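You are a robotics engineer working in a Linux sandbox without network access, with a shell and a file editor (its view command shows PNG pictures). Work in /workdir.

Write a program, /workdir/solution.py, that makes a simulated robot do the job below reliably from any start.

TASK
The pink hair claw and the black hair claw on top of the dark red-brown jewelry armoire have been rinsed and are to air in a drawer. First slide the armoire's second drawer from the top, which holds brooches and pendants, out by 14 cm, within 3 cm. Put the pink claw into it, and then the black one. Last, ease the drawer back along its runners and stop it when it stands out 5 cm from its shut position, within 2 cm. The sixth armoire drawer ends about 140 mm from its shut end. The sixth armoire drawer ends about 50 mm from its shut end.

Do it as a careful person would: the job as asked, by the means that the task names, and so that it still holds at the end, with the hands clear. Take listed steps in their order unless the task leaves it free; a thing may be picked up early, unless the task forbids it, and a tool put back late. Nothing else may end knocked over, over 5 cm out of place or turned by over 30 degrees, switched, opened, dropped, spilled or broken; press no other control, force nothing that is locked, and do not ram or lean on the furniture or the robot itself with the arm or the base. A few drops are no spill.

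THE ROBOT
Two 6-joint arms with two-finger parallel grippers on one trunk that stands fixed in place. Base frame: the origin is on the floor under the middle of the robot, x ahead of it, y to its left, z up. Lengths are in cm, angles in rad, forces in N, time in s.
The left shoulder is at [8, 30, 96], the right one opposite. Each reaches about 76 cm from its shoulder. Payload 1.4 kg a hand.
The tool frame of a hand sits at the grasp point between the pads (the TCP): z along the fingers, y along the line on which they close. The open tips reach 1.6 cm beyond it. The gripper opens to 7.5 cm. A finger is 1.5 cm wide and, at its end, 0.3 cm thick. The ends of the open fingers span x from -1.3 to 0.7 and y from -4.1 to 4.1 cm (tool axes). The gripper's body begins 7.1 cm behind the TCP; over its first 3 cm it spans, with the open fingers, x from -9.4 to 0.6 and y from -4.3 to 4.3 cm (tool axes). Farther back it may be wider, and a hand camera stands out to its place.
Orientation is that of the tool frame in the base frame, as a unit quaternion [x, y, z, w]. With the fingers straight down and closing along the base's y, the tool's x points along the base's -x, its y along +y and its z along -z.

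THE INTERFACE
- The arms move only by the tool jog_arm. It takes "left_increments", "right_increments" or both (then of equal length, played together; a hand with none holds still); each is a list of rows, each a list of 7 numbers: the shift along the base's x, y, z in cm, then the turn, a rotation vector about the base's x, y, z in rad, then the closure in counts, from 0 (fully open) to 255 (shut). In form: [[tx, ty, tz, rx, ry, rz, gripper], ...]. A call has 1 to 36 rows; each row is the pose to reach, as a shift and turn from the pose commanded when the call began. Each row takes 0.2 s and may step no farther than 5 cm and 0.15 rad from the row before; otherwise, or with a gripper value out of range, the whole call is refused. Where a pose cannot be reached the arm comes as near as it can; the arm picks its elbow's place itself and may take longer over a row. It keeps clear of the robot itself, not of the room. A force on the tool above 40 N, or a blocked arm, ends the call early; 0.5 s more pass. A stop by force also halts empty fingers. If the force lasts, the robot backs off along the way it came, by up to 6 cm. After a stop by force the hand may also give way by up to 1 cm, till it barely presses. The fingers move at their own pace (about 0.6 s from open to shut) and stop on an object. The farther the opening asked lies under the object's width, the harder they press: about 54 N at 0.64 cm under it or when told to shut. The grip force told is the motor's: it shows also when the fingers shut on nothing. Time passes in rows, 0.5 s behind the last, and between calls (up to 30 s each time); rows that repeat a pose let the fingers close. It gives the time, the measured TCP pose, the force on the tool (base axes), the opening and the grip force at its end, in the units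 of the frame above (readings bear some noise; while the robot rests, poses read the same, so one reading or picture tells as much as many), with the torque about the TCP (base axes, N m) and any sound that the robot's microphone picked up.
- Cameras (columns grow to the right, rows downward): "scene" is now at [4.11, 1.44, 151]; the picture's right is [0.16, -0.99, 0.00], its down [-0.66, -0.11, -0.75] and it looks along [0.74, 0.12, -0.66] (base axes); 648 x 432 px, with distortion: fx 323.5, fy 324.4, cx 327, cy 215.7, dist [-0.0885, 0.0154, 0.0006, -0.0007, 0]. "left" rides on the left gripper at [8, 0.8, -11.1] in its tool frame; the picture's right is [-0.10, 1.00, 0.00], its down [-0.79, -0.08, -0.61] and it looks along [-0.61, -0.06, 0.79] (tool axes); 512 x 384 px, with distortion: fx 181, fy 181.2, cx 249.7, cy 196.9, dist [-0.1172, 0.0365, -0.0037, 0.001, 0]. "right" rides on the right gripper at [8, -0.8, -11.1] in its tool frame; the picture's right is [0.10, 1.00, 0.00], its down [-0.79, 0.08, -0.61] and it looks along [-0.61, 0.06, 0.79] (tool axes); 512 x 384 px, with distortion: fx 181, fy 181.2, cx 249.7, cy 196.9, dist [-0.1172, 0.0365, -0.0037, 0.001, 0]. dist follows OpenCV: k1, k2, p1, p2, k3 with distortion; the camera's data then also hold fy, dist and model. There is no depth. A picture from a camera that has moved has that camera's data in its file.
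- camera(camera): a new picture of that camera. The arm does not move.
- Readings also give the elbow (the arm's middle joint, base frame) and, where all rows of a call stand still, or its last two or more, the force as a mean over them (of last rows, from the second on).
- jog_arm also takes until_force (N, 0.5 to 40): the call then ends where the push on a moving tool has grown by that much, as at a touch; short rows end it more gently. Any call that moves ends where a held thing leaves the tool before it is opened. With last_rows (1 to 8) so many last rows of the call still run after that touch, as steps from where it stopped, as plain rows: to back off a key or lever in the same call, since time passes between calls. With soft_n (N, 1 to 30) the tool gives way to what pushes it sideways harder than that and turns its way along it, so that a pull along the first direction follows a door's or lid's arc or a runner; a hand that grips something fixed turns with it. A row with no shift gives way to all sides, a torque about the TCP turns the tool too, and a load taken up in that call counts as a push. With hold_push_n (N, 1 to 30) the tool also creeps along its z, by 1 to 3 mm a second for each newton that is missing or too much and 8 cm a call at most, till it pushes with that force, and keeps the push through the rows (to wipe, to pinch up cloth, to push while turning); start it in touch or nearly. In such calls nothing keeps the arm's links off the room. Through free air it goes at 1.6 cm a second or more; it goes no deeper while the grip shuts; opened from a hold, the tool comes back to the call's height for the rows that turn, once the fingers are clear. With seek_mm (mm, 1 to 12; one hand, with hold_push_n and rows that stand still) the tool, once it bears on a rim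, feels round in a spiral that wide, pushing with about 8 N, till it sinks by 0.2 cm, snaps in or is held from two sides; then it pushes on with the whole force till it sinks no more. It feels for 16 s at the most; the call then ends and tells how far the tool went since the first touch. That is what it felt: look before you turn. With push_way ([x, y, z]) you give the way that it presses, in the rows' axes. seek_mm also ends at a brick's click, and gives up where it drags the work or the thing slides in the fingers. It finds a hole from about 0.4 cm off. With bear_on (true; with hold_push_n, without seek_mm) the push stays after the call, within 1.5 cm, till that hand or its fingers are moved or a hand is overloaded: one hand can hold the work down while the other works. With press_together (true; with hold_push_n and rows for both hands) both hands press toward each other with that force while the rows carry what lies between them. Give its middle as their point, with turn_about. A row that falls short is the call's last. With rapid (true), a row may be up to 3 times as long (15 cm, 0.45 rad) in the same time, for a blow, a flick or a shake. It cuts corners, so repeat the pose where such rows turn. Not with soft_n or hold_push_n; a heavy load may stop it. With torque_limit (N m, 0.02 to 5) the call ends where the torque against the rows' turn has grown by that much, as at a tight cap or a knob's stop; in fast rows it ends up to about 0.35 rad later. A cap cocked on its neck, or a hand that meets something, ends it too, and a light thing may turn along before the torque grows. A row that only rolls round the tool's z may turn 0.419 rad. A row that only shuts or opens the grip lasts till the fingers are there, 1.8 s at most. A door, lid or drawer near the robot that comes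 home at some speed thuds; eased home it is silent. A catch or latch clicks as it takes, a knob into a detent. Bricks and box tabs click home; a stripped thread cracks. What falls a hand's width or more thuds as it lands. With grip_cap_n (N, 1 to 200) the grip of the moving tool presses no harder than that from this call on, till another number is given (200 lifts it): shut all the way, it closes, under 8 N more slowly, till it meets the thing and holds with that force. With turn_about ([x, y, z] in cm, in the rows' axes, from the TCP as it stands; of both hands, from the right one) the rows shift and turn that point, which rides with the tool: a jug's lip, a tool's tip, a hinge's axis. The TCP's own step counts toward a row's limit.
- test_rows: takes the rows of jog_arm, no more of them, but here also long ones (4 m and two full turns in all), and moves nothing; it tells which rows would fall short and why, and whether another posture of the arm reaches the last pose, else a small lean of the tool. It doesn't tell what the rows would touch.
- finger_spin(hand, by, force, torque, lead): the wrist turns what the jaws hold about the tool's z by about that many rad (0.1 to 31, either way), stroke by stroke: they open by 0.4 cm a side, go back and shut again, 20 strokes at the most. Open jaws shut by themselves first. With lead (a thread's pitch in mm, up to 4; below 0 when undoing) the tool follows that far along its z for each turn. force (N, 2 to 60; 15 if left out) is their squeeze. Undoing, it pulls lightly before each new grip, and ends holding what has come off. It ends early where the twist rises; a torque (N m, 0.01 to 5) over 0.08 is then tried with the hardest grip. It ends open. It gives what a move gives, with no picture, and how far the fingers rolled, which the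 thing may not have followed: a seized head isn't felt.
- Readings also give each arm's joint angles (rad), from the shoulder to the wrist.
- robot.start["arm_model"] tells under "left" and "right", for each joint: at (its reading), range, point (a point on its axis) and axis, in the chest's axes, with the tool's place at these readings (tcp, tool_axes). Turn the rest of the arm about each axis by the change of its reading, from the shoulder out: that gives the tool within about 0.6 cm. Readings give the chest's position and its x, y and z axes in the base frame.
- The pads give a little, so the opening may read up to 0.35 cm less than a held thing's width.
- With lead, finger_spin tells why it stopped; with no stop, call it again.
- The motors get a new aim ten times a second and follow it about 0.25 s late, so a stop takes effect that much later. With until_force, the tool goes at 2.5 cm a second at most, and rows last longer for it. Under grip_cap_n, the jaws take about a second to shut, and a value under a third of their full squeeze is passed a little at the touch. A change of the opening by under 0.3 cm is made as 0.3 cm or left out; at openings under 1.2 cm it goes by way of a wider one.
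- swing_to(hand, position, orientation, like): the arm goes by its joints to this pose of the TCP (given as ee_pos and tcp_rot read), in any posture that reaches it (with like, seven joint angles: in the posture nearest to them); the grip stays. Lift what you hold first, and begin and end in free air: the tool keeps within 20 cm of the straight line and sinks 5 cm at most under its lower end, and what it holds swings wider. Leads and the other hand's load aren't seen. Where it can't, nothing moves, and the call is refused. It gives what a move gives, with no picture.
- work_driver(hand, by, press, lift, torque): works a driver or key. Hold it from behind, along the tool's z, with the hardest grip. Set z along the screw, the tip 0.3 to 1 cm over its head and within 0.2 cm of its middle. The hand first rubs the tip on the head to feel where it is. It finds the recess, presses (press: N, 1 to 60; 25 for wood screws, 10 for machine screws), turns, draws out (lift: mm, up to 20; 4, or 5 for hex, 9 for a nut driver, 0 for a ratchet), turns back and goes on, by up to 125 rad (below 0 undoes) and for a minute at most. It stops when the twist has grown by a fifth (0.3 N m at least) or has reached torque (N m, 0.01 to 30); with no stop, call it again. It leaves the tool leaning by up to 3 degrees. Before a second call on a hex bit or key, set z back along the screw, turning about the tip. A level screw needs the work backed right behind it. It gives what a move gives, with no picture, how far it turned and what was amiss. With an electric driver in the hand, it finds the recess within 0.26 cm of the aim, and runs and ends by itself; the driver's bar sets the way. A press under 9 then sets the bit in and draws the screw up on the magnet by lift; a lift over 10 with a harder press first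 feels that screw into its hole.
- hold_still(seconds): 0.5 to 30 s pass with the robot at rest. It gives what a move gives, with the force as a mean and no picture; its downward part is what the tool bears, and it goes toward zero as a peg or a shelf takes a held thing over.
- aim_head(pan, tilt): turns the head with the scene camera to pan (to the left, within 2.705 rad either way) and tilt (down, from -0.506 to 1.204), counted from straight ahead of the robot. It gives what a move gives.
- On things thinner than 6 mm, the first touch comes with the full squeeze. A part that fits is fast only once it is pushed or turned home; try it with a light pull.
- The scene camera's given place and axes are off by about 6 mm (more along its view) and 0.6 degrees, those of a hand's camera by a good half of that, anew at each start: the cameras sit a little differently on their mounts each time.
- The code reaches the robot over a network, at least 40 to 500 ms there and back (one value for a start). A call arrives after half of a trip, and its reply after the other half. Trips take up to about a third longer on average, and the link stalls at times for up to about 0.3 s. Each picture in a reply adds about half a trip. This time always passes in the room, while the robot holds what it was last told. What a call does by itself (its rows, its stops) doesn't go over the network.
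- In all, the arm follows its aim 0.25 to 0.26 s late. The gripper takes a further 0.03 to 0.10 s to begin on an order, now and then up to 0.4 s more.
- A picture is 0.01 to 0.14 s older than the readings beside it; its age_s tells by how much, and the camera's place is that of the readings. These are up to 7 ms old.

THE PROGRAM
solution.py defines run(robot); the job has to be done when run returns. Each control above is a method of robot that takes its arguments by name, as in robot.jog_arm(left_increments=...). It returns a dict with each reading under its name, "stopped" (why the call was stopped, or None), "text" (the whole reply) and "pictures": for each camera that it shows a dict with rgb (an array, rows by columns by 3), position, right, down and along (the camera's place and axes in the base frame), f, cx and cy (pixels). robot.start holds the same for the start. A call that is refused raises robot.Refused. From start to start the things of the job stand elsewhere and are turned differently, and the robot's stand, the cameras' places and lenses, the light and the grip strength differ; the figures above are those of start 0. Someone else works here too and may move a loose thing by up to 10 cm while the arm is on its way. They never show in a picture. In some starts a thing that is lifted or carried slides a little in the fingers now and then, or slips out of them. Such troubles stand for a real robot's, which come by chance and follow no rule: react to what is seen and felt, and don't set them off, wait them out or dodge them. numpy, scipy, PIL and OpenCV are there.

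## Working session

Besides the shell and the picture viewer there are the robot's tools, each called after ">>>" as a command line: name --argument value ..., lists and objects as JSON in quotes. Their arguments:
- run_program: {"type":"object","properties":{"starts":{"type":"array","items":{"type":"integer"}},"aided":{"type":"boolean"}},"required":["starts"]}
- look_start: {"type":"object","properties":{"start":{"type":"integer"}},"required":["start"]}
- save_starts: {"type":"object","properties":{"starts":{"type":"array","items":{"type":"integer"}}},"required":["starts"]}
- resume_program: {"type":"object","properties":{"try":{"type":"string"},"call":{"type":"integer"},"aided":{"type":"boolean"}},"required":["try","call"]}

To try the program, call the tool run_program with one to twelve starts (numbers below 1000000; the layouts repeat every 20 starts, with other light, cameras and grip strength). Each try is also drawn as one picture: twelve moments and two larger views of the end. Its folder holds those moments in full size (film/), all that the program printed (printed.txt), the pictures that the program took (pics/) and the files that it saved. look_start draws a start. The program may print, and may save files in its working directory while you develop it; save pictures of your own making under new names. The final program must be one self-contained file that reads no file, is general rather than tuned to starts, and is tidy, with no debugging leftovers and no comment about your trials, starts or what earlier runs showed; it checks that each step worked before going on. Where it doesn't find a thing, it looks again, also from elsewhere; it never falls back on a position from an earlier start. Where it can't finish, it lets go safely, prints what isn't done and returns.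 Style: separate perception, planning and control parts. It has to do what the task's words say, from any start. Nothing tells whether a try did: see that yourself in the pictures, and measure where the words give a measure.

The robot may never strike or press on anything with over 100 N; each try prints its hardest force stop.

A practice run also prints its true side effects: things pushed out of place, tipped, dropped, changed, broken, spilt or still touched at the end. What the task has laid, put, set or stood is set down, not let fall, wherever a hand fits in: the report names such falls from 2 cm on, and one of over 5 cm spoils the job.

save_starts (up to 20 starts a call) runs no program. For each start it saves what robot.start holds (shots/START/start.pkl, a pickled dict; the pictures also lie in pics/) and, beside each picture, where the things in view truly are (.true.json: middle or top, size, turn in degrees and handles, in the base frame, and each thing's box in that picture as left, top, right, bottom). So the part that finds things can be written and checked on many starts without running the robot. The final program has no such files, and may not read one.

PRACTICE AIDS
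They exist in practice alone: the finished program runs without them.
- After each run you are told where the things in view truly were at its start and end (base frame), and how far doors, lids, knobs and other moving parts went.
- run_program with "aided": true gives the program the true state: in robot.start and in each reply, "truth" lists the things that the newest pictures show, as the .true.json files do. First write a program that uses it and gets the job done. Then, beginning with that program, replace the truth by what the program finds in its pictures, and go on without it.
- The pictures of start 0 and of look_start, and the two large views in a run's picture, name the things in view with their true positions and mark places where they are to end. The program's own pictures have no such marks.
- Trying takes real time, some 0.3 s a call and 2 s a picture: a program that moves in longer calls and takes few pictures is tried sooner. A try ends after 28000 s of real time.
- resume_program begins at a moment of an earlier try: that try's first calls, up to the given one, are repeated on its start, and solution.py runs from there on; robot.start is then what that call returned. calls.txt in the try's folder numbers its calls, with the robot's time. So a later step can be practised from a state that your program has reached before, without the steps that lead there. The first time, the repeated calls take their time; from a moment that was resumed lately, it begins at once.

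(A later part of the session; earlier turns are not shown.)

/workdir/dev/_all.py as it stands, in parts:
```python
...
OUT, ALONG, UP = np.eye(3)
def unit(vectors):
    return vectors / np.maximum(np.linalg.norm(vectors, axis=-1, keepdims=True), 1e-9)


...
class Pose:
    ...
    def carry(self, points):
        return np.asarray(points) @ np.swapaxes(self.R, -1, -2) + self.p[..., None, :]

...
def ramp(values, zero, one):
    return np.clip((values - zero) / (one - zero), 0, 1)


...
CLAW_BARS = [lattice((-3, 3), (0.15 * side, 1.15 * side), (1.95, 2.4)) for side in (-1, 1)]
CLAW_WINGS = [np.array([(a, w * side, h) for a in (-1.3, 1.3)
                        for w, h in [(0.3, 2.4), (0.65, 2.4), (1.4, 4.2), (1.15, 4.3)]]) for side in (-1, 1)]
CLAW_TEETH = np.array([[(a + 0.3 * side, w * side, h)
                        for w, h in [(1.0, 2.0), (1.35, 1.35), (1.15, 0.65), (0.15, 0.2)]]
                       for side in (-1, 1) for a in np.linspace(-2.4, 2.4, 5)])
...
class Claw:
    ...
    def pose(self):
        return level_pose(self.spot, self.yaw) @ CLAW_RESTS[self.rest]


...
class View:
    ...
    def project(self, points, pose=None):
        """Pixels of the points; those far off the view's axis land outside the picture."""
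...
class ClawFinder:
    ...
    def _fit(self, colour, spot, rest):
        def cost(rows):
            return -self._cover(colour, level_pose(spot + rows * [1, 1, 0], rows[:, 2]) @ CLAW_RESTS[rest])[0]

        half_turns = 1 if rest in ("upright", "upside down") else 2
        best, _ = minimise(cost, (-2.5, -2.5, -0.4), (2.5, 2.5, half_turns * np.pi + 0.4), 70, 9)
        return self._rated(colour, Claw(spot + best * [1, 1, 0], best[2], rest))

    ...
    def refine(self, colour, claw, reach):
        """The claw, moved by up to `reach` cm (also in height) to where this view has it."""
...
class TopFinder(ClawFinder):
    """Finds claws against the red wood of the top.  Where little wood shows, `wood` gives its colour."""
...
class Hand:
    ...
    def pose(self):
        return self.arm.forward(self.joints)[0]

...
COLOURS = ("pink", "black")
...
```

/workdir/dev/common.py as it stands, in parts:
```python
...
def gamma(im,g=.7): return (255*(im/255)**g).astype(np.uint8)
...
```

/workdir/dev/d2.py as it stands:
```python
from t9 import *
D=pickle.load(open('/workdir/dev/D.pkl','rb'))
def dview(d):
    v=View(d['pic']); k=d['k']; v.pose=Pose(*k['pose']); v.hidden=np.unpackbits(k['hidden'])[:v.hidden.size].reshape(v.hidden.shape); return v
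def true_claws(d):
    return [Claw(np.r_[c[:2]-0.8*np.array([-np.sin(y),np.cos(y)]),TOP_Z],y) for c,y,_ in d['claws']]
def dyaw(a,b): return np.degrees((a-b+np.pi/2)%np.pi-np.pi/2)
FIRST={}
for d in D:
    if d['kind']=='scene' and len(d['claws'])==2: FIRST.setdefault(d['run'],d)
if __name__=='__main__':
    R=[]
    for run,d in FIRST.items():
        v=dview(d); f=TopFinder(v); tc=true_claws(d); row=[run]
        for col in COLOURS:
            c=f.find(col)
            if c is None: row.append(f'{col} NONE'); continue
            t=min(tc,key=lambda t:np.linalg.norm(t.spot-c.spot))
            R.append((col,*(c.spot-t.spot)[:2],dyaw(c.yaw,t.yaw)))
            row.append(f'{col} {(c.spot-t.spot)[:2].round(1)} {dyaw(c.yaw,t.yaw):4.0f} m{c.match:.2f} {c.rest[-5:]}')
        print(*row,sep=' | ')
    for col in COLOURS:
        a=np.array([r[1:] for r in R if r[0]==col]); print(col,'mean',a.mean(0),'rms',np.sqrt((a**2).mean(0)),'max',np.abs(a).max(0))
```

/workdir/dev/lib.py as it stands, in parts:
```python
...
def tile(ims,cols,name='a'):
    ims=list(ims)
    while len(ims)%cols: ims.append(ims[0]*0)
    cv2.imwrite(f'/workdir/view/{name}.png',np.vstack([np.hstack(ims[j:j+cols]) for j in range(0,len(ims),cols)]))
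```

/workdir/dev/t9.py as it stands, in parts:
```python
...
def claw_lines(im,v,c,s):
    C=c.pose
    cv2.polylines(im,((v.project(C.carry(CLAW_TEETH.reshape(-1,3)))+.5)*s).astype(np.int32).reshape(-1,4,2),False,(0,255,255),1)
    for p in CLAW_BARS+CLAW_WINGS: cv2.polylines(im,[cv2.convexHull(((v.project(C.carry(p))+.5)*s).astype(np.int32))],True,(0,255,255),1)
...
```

View /workdir/view/a.png

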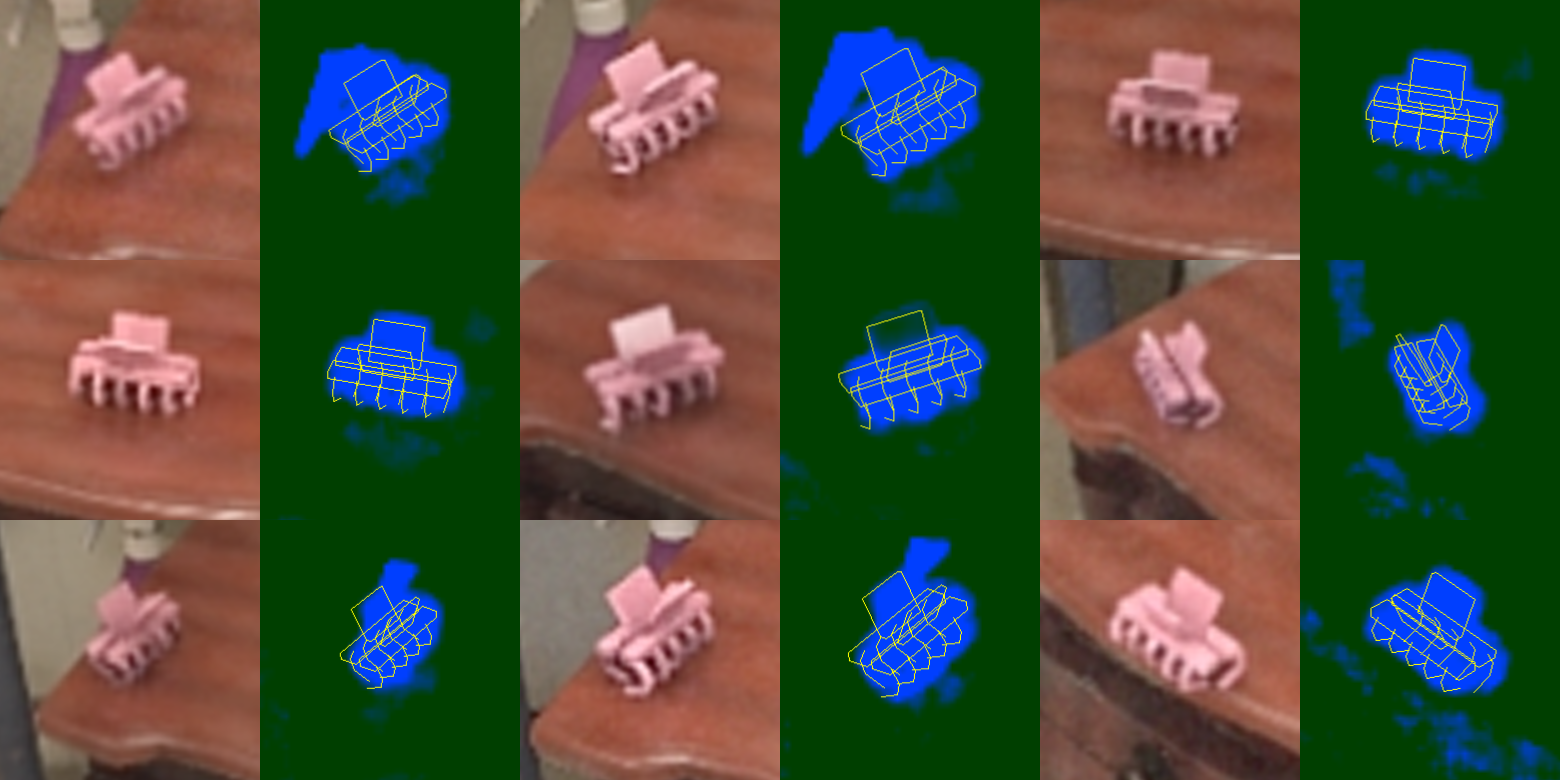

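```bash
cd /workdir/dev; export OMP_NUM_THREADS=1 OPENBLAS_NUM_THREADS=1; cat > d4.py <<'E'
from d2 import *
def outline(v,c,s=4):
    m=np.zeros((v.size[1]*s,v.size[0]*s),np.uint8); C=c.pose
    sc=v.focal[0]/max(3,(c.spot-v.pose.p)@v.pose.R[:,2])
    cv2.polylines(m,((v.project(C.carry(CLAW_TEETH.reshape(-1,3)))+.5)*s).astype(np.int32).reshape(-1,4,2),False,255,max(1,int(.4*sc*s)))
    for p in CLAW_BARS+CLAW_WINGS: cv2.fillConvexPoly(m,cv2.convexHull(((v.project(C.carry(p))+.5)*s).astype(np.int32)),255)
    return cv2.resize(m,tuple(v.size),interpolation=cv2.INTER_AREA)/255,sc
WOOD={}
def wood(run):
    if run not in WOOD: WOOD[run]=TopFinder(dview(FIRST[run])).wood
    return WOOD[run]
def truth_for(d,col):
    tc=true_claws(d)
    if len(tc)==2: return tc[COLOURS.index(col)]
    f=true_claws(FIRST[d['run']]); 
    for t in tc:
        if np.argmin([np.linalg.norm(t.spot-x.spot) for x in f])==COLOURS.index(col): return t
if __name__=='__main__':
    S={'scene':[[],[]],'claw':[[],[]]}
    for d in D:
        if d['run'] not in FIRST or (d['kind']=='scene' and FIRST[d['run']] is not d) or d['k'].get('colour','pink')!='pink': continue
        v=dview(d); t=truth_for(d,'pink')
        if t is None: continue
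        f=TopFinder(v,wood(d['run'])); t2=f.refine('pink',t,0.6); t=replace(t2,yaw=t.yaw)
        m,sc=outline(v,t); ch=np.stack([v.light,v.red,v.blue],-1)-f.wood
        k=lambda r:cv2.getStructuringElement(cv2.MORPH_ELLIPSE,(2*int(round(r*sc))+1,)*2)
        ins=(cv2.erode(m,k(.2))>.9)&(v.hidden==0); out=(cv2.dilate(m,k(3))>.5)&(cv2.dilate(m,k(.55))<.1)&(v.hidden==0)
        S[d['kind']][0].append(ch[ins]); S[d['kind']][1].append(ch[out])
    ims=[]
    for kind in S:
        a,b=map(np.vstack,S[kind])
        for (i,j),rng in (((2,0),((-.2,.6),(-1.2,1.4))),((2,1),((-.2,.6),(-.7,.4))),((1,0),((-.7,.4),(-1.2,1.4)))):
            h=[np.histogram2d(x[:,j],x[:,i],100,rng[::-1])[0] for x in (a,b)]
            im=np.dstack([0*h[0],np.log1p(h[1]/len(b)*2e4*4)/np.log1p(400),np.log1p(h[0]/len(a)*2e4)/np.log1p(400)])[::-1]
            im=cv2.resize((im*255).clip(0,255).astype(np.uint8),(500,500),interpolation=cv2.INTER_NEAREST)
            for x in np.arange(-1.2,1.41,.2):
                px=int((x-rng[0][0])/(rng[0][1]-rng[0][0])*500); py=int(500-(x-rng[1][0])/(rng[1][1]-rng[1][0])*500)
                cv2.line(im,(px,0),(px,500),(90,60,60)); cv2.line(im,(0,py),(500,py),(90,60,60)); cv2.putText(im,f'{x:.1f}',(px,495),0,.4,(255,255,255)); cv2.putText(im,f'{x:.1f}',(0,py),0,.4,(255,255,255))
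            cv2.putText(im,f"{kind} x={'lrb'[i]} y={'lrb'[j]}",(200,20),0,.6,(255,255,255)); ims.append(im)
    tile(ims,3)
E
python3 d4.py
```

```text
(no output)
```

View /workdir/view/a.png

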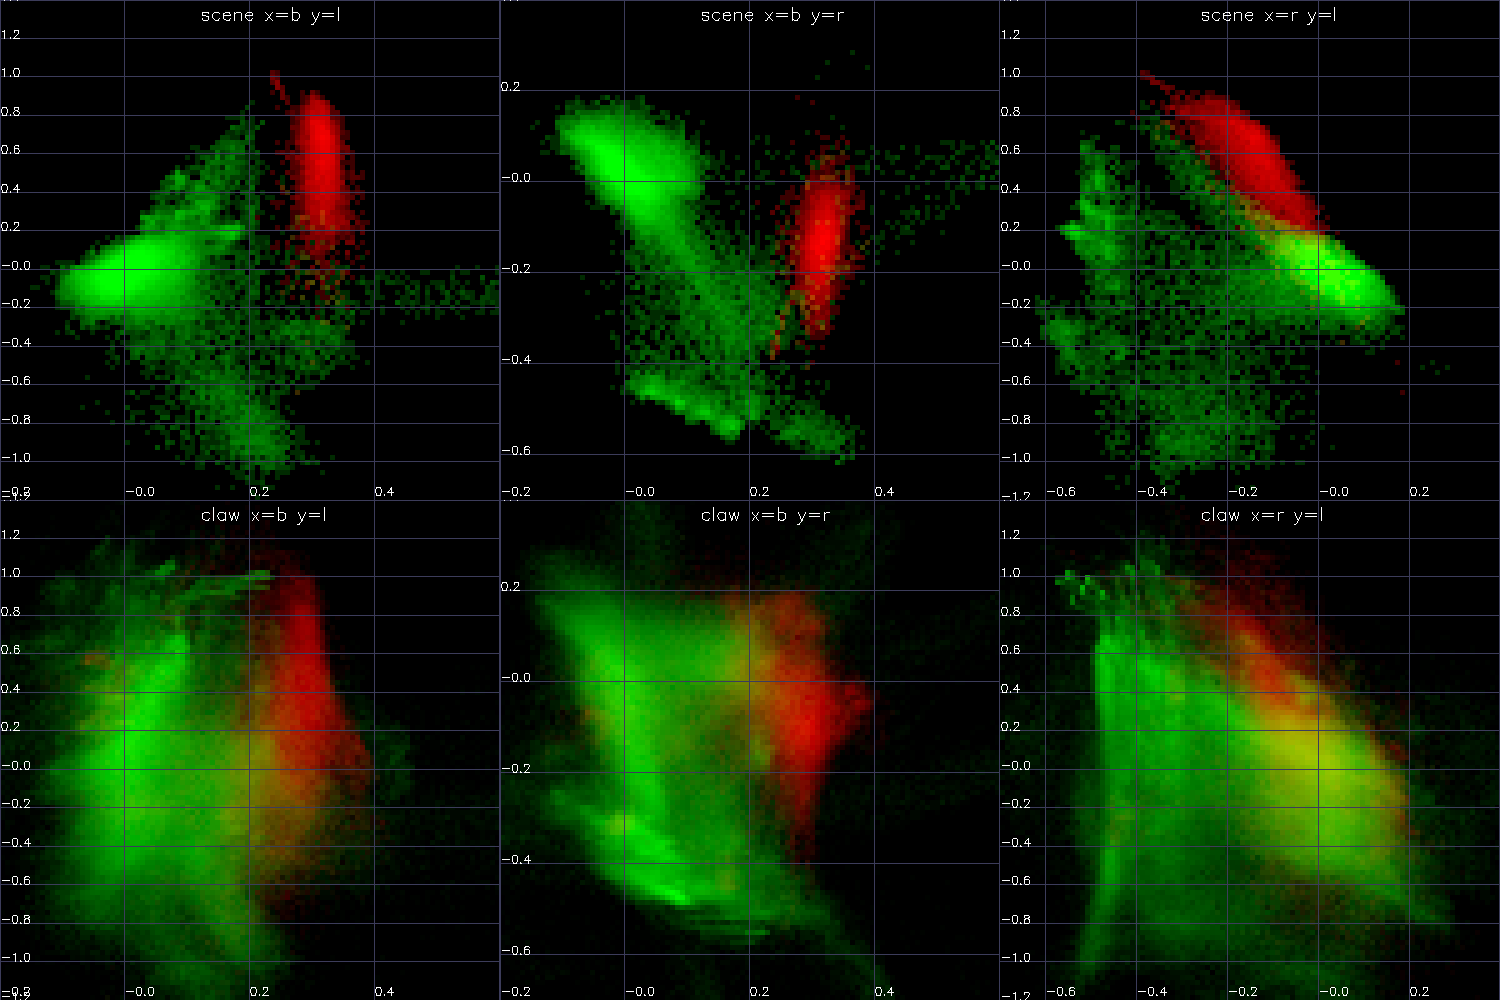

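```bash
cd /workdir/dev; export OMP_NUM_THREADS=1 OPENBLAS_NUM_THREADS=1; cat > d5.py <<'E'
from d4 import *
C={
'old':lambda l,r,b:ramp(b+.38*r,.08,.2)*ramp(l,-1.2,-.6),
'A':lambda l,r,b:ramp(b+.08*l,.17,.28)*ramp(b,.48,.38)*ramp(r,-.47,-.35)*ramp(l,-1.0,-.5),
'B':lambda l,r,b:ramp(b+.12*l,.18,.34)*ramp(b,.48,.38)*ramp(r,-.47,-.35)*ramp(l,-1.0,-.5),
'C':lambda l,r,b:ramp(b+.2*r+.1*l,.14,.28)*ramp(b,.48,.38)*ramp(r,-.5,-.38),
'D':lambda l,r,b:ramp(b+.2*r+.15*l,.14,.34)*ramp(b,.48,.38)*ramp(r,-.5,-.38),
'E':lambda l,r,b:ramp(b+.3*r+.1*l,.12,.24)*ramp(b,.48,.38),
}
exec(sys.argv[1] if len(sys.argv)>1 else '')
R={n:{'scene':[],'claw':[]} for n in C}; rng=np.random.default_rng(0)
for d in D:
    if d['run'] not in FIRST or (d['kind']=='scene' and FIRST[d['run']] is not d) or d['k'].get('colour','pink')!='pink': continue
    v=dview(d); t=truth_for(d,'pink')
    if t is None: continue
    f=TopFinder(v,wood(d['run'])); ch=np.moveaxis(np.stack([v.light,v.red,v.blue],-1)-f.wood,-1,0); known=f.maps['pink'][...,1]
    guess=replace(t,spot=t.spot+rng.normal(0,.3,3)*[1,1,0],yaw=t.yaw+rng.normal(0,.15))
    for n,fn in C.items():
        f.maps['pink']=np.dstack([(fn(*ch)-.4)*known,known]).astype(np.float32)
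        c=f._fit('pink',guess.spot,'upright')[0] if d['kind']=='scene' else f.refine('pink',guess,3.0)
        e=c.spot-t.spot; sight=unit((t.spot-v.pose.p)*[1,1,0])
        R[n][d['kind']].append((e@sight,e@np.cross(UP,sight),e[2],dyaw(c.yaw,t.yaw),c.match))
for kind in ('scene','claw'):
    for n in C:
        a=np.array(R[n][kind]); print(kind,n,len(a),'mean',a.mean(0),'sd',a.std(0),'max',np.abs(a[:,:4]).max(0),'minmatch',a[:,4].min().round(2))
E
time python3 d5.py
```

```text
scene old 37 mean [ 0.2  -0.23  0.   -2.45  0.93] sd [ 0.29  0.2   0.   14.2   0.04] max [ 1.14  0.77  0.   72.19] minmatch 0.74
scene A 37 mean [ 0.41 -0.22  0.    1.    0.92] sd [0.13 0.08 0.   3.62 0.04] max [0.72 0.38 0.   7.63] minmatch 0.82
scene B 37 mean [ 0.46 -0.21  0.    1.53  0.83] sd [0.16 0.09 0.   3.48 0.05] max [ 0.74  0.4   0.   12.16] minmatch 0.69
scene C 37 mean [ 0.41 -0.22  0.    0.97  0.91] sd [0.16 0.09 0.   4.05 0.03] max [ 0.77  0.39  0.   10.08] minmatch 0.83
scene D 37 mean [ 0.45 -0.21  0.    1.49  0.83] sd [0.15 0.08 0.   3.75 0.05] max [ 0.78  0.4   0.   12.08] minmatch 0.7
scene E 37 mean [ 0.38 -0.22  0.   -0.76  0.94] sd [0.19 0.1  0.   5.4  0.03] max [ 1.01  0.43  0.   13.64] minmatch 0.87
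claw old 136 mean [-0.12 -0.17 -0.06  1.07  0.68] sd [0.36 0.34 0.15 4.33 0.27] max [ 1.04  1.91  0.4  18.61] minmatch -0.64
claw A 136 mean [ 0.06 -0.18  0.05  0.47  0.49] sd [0.32 0.4  0.12 3.5  0.41] max [ 0.98  2.65  0.36 14.27] minmatch -0.67
claw B 136 mean [ 0.16 -0.19  0.04  0.16  0.29] sd [0.3  0.4  0.11 5.7  0.4 ] max [ 0.99  2.64  0.31 43.47] minmatch -0.67
claw C 136 mean [ 0.05 -0.17  0.02  0.32  0.51] sd [0.34 0.34 0.12 3.22 0.36] max [ 0.98  1.96  0.31 14.81] minmatch -0.67
claw D 136 mean [ 0.12 -0.17  0.04  0.37  0.34] sd [0.28 0.34 0.12 4.76 0.35] max [ 0.81  1.92  0.38 38.75] minmatch -0.67
claw E 136 mean [-0.02 -0.16  0.    0.64  0.63] sd [0.32 0.34 0.13 2.95 0.31] max [ 0.96  2.    0.44 14.56] minmatch -0.66
real	1m55.995s
user	1m52.719s
sys	0m3.137s
```

```bash
cd /workdir/dev; export OMP_NUM_THREADS=1 OPENBLAS_NUM_THREADS=1; cat > d6.py <<'E'
from d4 import *
ims=[]
fn=lambda l,r,b:ramp(b+.08*l,.17,.28)*ramp(b,.48,.38)*ramp(r,-.47,-.35)*ramp(l,-1.0,-.5)
fe=lambda l,r,b:ramp(b+.3*r+.1*l,.12,.24)*ramp(b,.48,.38)
for d in D:
    if d['run'] not in FIRST or d['kind']=='scene' or d['k']['colour']!='pink': continue
    v=dview(d); t=truth_for(d,'pink')
    if t is None: continue
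    f=TopFinder(v,wood(d['run'])); ch=np.moveaxis(np.stack([v.light,v.red,v.blue],-1)-f.wood,-1,0); known=f.maps['pink'][...,1]
    ms=[];es=[]
    for g in (fn,fe):
        f.maps['pink']=np.dstack([(g(*ch)-.4)*known,known]).astype(np.float32); c=f.refine('pink',t,1.0); ms.append(c.match); es.append(g(*ch))
    if ms[0]<.1:
        print(d['run'],d['k']['call']+1,np.round(ms,2),round(c.shown,2),'eye',v.pose.p.round(1),f.wood,wood(d['run']))
        s=1.5; m=v.project(t.spot[None]+1.5*UP)[0]*s
        im=cv2.resize(gamma(v.rgb[:,:,::-1],.8),None,fx=s,fy=s); e=cv2.resize((np.dstack([es[0],known*.25,es[1]])*255).astype(np.uint8),None,fx=s,fy=s); claw_lines(e,v,t,s)
        ims+=[cv2.getRectSubPix(x,(200,200),tuple(map(float,m))) for x in (im,e)]
tile(ims,8)
E
python3 d6.py
```

```text
016_start2 33 [-0.24  0.03] 1.0 eye [  4.3  -1.1 100.2] [ 3.9   0.48 -0.17] [ 4.47  0.58 -0.25]
016_start9 27 [-0.54 -0.27] 1.0 eye [  3.   -7.6 102.4] [ 4.21  0.42 -0.21] [ 4.49  0.65 -0.31]
016_start9 32 [-0.38 -0.15] 1.0 eye [  5.8  -8.8 102.7] [ 4.62  0.44 -0.21] [ 4.49  0.65 -0.31]
016_start9 37 [-0.27  0.15] 1.0 eye [  5.4  -8.  103. ] [ 4.59  0.4  -0.21] [ 4.49  0.65 -0.31]
016_start9 39 [-0.54 -0.5 ] 1.0 eye [  5.7  -8.2 100.7] [ 3.99  0.48 -0.19] [ 4.49  0.65 -0.31]
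016_start9 43 [-0.67 -0.66] 1.0 eye [ 2.4 -9.4 99.6] [ 3.54  0.43 -0.1 ] [ 4.49  0.65 -0.31]
018_start20 33 [-0.06  0.18] 1.0 eye [ 10.7   7.1 106.5] [ 4.66  0.41 -0.19] [ 4.42  0.61 -0.3 ]
018_start21 32 [0.05 0.36] 1.0 eye [  6.   -4.9 104.6] [ 4.63  0.46 -0.23] [ 4.38  0.59 -0.27]
019_start34 28 [-0.13  0.4 ] 1.0 eye [ 10.6  -9.9 105.3] [ 4.87  0.45 -0.19] [ 4.68  0.58 -0.22]
019_start34 30 [0.05 0.15] 1.0 eye [ 10.8  -9.6 103. ] [ 4.68  0.58 -0.22] [ 4.68  0.58 -0.22]
019_start34 35 [-0.37 -0.06] 1.0 eye [  8.6 -10.3 102.6] [ 4.77  0.48 -0.18] [ 4.68  0.58 -0.22]
020_start30 27 [0.08 0.47] 1.0 eye [ 14.3 -18.3 115.3] [ 4.72  0.5  -0.2 ] [ 4.55  0.58 -0.22]
020_start30 29 [-0.24  0.2 ] 1.0 eye [ 13.  -19.3 112.2] [ 4.7   0.46 -0.19] [ 4.55  0.58 -0.22]
020_start30 32 [-0.55 -0.18] 1.0 eye [ 11.5 -20.  109.8] [ 4.7   0.43 -0.18] [ 4.55  0.58 -0.22]
020_start35 29 [0.04 0.26] 1.0 eye [ 12.8  -1.2 105.6] [ 4.76  0.4  -0.17] [ 4.32  0.59 -0.27]
020_start35 34 [-0.25  0.08] 1.0 eye [  9.6  -0.1 104.8] [ 4.6   0.41 -0.13] [ 4.32  0.59 -0.27]
020_start37 27 [-0.46  0.12] 1.0 eye [  6.6   5.9 104.7] [ 4.68  0.43 -0.15] [ 4.36  0.59 -0.23]
020_start37 29 [-0.36  0.17] 1.0 eye [  5.9   5.4 103.7] [ 4.51  0.46 -0.16] [ 4.36  0.59 -0.23]
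020_start37 31 [-0.1   0.23] 1.0 eye [  3.3   4.3 101.4] [ 4.2   0.52 -0.19] [ 4.36  0.59 -0.23]
020_start39 33 [-0.52  0.05] 1.0 eye [ 13.7   0.1 108.3] [ 4.91  0.46 -0.2 ] [ 4.56  0.6  -0.26]
021_start342 33 [-0.04  0.2 ] 1.0 eye [  4.7  -1.4 100.4] [ 4.06  0.46 -0.17] [ 4.55  0.62 -0.28]
023_start1314 27 [-0.03  0.46] 1.0 eye [ 10.9  -9.4 105.9] [ 4.88  0.45 -0.17] [ 4.38  0.59 -0.25]
023_start1314 29 [-0.37  0.02] 1.0 eye [ 10.1  -8.9 103.6] [ 4.72  0.44 -0.15] [ 4.38  0.59 -0.25]
023_start1314 33 [-0.24  0.11] 1.0 eye [  7.6 -10.2 102.1] [ 4.49  0.46 -0.16] [ 4.38  0.59 -0.25]
023_start816 36 [0.03 0.41] 1.0 eye [  4.2 -11.2 107.1] [ 4.55  0.48 -0.21] [ 4.49  0.61 -0.26]
023_start930 32 [-0.11  0.31] 1.0 eye [ 11.3 -19.5 110.1] [ 4.94  0.42 -0.23] [ 4.5   0.58 -0.28]
```

View /workdir/view/a.png

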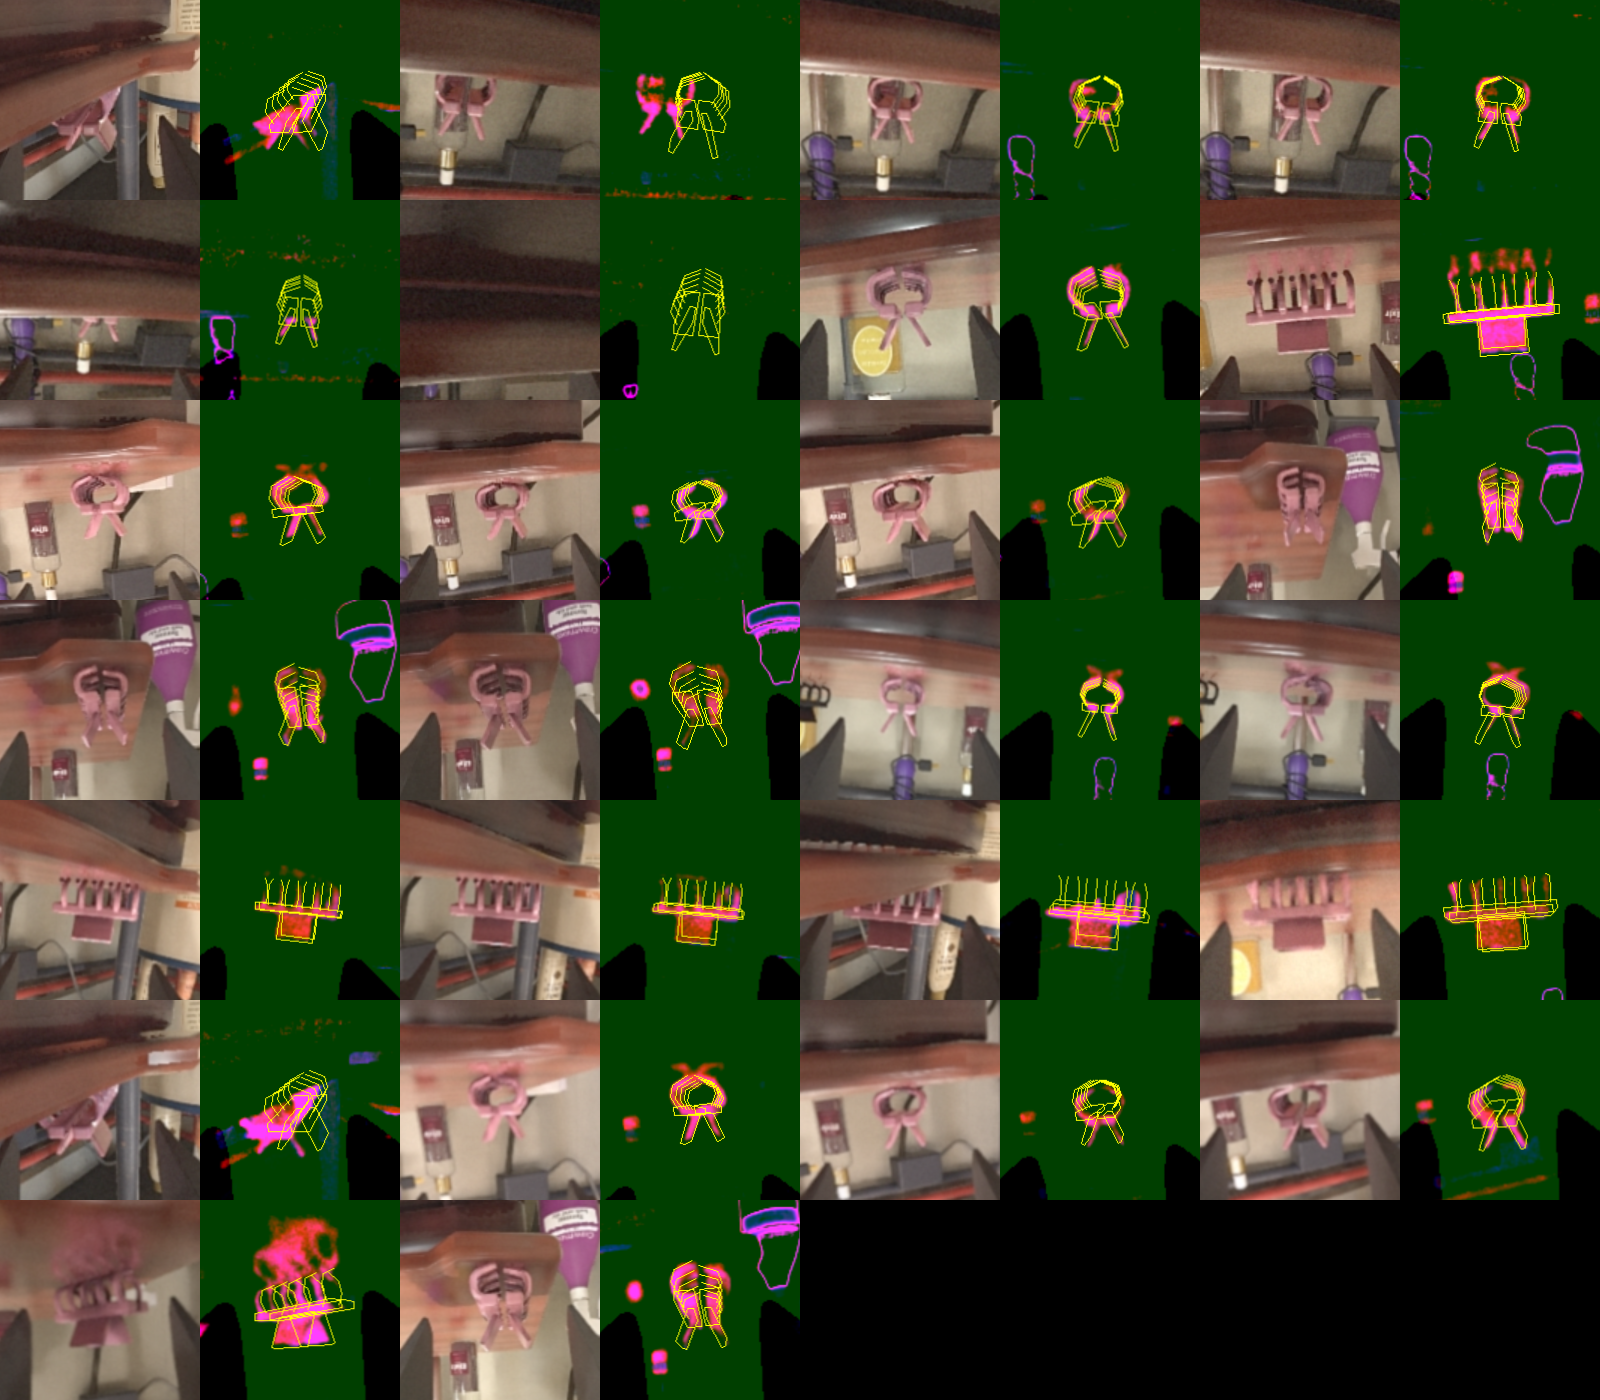

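```bash
cd /workdir/dev; export OMP_NUM_THREADS=1 OPENBLAS_NUM_THREADS=1; sed -i "s/'minmatch',a\[:,4\].min().round(2))/'match pct',np.percentile(a[:,4],[2,5,10]).round(2))/" d5.py; time python3 d5.py "C={'old':C['old'],'P':lambda l,r,b:ramp(b+.38*r,.08,.2)*ramp(l,-1.2,-.6)*ramp(b,.48,.38),'F':lambda l,r,b:ramp(b+.38*r+.06*l,.09,.21)*ramp(b,.48,.38),'G':lambda l,r,b:ramp(b+.38*r+.1*l,.08,.22)*ramp(b,.48,.38),'H':lambda l,r,b:ramp(b+.3*r+.1*l,.10,.22)*ramp(b,.48,.38),'A2':lambda l,r,b:ramp(b+.08*l,.17,.28)*ramp(b,.48,.38)*ramp(r,-.47,-.35)}"
```

```text
scene old 37 mean [ 0.2  -0.23  0.   -2.45  0.93] sd [ 0.29  0.2   0.   14.2   0.04] max [ 1.14  0.77  0.   72.19] match pct [0.84 0.89 0.9 ]
scene P 37 mean [ 0.19 -0.25  0.   -0.42  0.93] sd [0.26 0.11 0.   8.03 0.04] max [ 0.68  0.41  0.   13.76] match pct [0.84 0.89 0.91]
scene F 37 mean [ 0.28 -0.23  0.   -1.5   0.95] sd [0.19 0.1  0.   6.88 0.03] max [ 0.72  0.37  0.   13.66] match pct [0.88 0.9  0.93]
scene G 37 mean [ 0.33 -0.23  0.   -0.77  0.96] sd [0.19 0.09 0.   6.82 0.02] max [ 0.86  0.37  0.   13.81] match pct [0.91 0.91 0.93]
scene H 37 mean [ 0.34 -0.21  0.   -0.28  0.96] sd [0.19 0.1  0.   5.92 0.02] max [ 0.81  0.35  0.   13.28] match pct [0.91 0.92 0.94]
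scene A2 37 mean [ 0.42 -0.21  0.    0.84  0.92] sd [0.14 0.08 0.   3.75 0.03] max [0.72 0.38 0.   7.63] match pct [0.84 0.85 0.88]
claw old 136 mean [-0.12 -0.17 -0.06  1.07  0.68] sd [0.36 0.34 0.15 4.33 0.27] max [ 1.04  1.91  0.4  18.61] match pct [0.01 0.18 0.36]
claw P 136 mean [-0.12 -0.17 -0.06  1.12  0.68] sd [0.36 0.34 0.15 4.38 0.27] max [ 1.04  1.91  0.4  18.61] match pct [0.01 0.18 0.36]
claw F 136 mean [-0.08 -0.17 -0.02  1.    0.69] sd [0.32 0.33 0.14 3.15 0.28] max [ 1.    1.82  0.44 12.82] match pct [0.04 0.16 0.32]
claw G 136 mean [-0.07 -0.17 -0.01  0.86  0.7 ] sd [0.32 0.34 0.14 3.18 0.27] max [ 0.95  1.99  0.38 10.16] match pct [0.09 0.14 0.32]
claw H 136 mean [-0.04 -0.16  0.01  0.73  0.7 ] sd [0.31 0.34 0.13 3.39 0.28] max [ 0.8   1.98  0.35 11.77] match pct [-0.    0.16  0.29]
claw A2 136 mean [ 0.07 -0.18  0.04  0.55  0.49] sd [0.32 0.4  0.12 3.54 0.41] max [ 0.98  2.65  0.36 14.27] match pct [-0.52 -0.37 -0.23]
real	1m54.376s
user	1m53.292s
sys	0m1.044s
```

```bash
cd /workdir/dev; export OMP_NUM_THREADS=1 OPENBLAS_NUM_THREADS=1; cat > s2.py <<'E'
import glob,re,numpy as np
rx=re.compile(r'\[(\d+)\]\s+jog (\w) (\d+) \[(.*?)\] -> \[(.*?)\] F \[(.*?)\] gap (\S+)')
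for f in sorted(glob.glob('/workdir/runs/0[12][0189]*/notes.txt')+glob.glob('/workdir/runs/023*/notes.txt')):
    if int(f.split('/')[3][:3])<18: continue
    prev=None
    for l in open(f):
        m=rx.match(l)
        if m:
            c=np.linalg.norm(np.array(m[4].split(),float)); p=np.array(m[5].split(),float)
            if prev is not None and prev[1]==m[2] and int(m[3])<=5 and c>0.85 and 'changed by' not in prev[2]:
                g=np.linalg.norm(p-prev[0])
                if g<0.5*c: print(f.split('/')[3],m[1],'cmd',round(c,2),'gone',round(g,2),p,m[6],m[7])
            prev=(p,m[2],l)
        else: prev=None
E
python3 s2.py
```

```text
019_start27 16 cmd 0.97 gone 0.34 [15.79  0.28 87.88] -3. -3.  1. 2.05
019_start31 72 cmd 0.92 gone 0.08 [ 2.32  4.28 87.44] -2. -2.  8. 3.14
019_start31 73 cmd 0.91 gone 0.07 [ 2.32  4.22 87.4 ]  0. -1.  8. 3.16
019_start41 84 cmd 0.98 gone 0.16 [ 4.76 -0.21 87.46]  7. 11. -0. 2.01
020_start38 16 cmd 0.92 gone 0.22 [15.99 -0.24 87.82] -2.  1.  5. 2.04
023_start1058 16 cmd 1.03 gone 0.18 [15.89 -0.11 87.83] -3.  2.  5. 2.05
023_start207 43 cmd 2.28 gone 0.21 [ 1.66  5.47 88.92] -2. -2. 13. 1.33
023_start207 44 cmd 2.24 gone 0.16 [ 1.54  5.48 88.81] -6. -2. 17. 1.33
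023_start207 45 cmd 2.22 gone 0.19 [ 1.41  5.48 88.67] -9.  1. 20. 1.36
023_start207 54 cmd 1.86 gone 0.13 [ 2.32  5.46 88.63] -7. -1. 13. 1.33
023_start207 55 cmd 1.81 gone 0.48 [ 1.86  5.41 88.49] -8. -2. 17. 1.33
023_start207 56 cmd 1.86 gone 0.37 [ 1.51  5.36 88.39] -7. -0. 20. 1.33
023_start207 64 cmd 1.84 gone 0.12 [ 2.34  5.51 88.61] -6. -3. 13. 1.33
023_start207 65 cmd 1.8 gone 0.52 [ 1.84  5.43 88.49] -11.   0.  16. 1.33
023_start207 66 cmd 1.87 gone 0.31 [ 1.54  5.42 88.41] -6. -2. 19. 1.33
```

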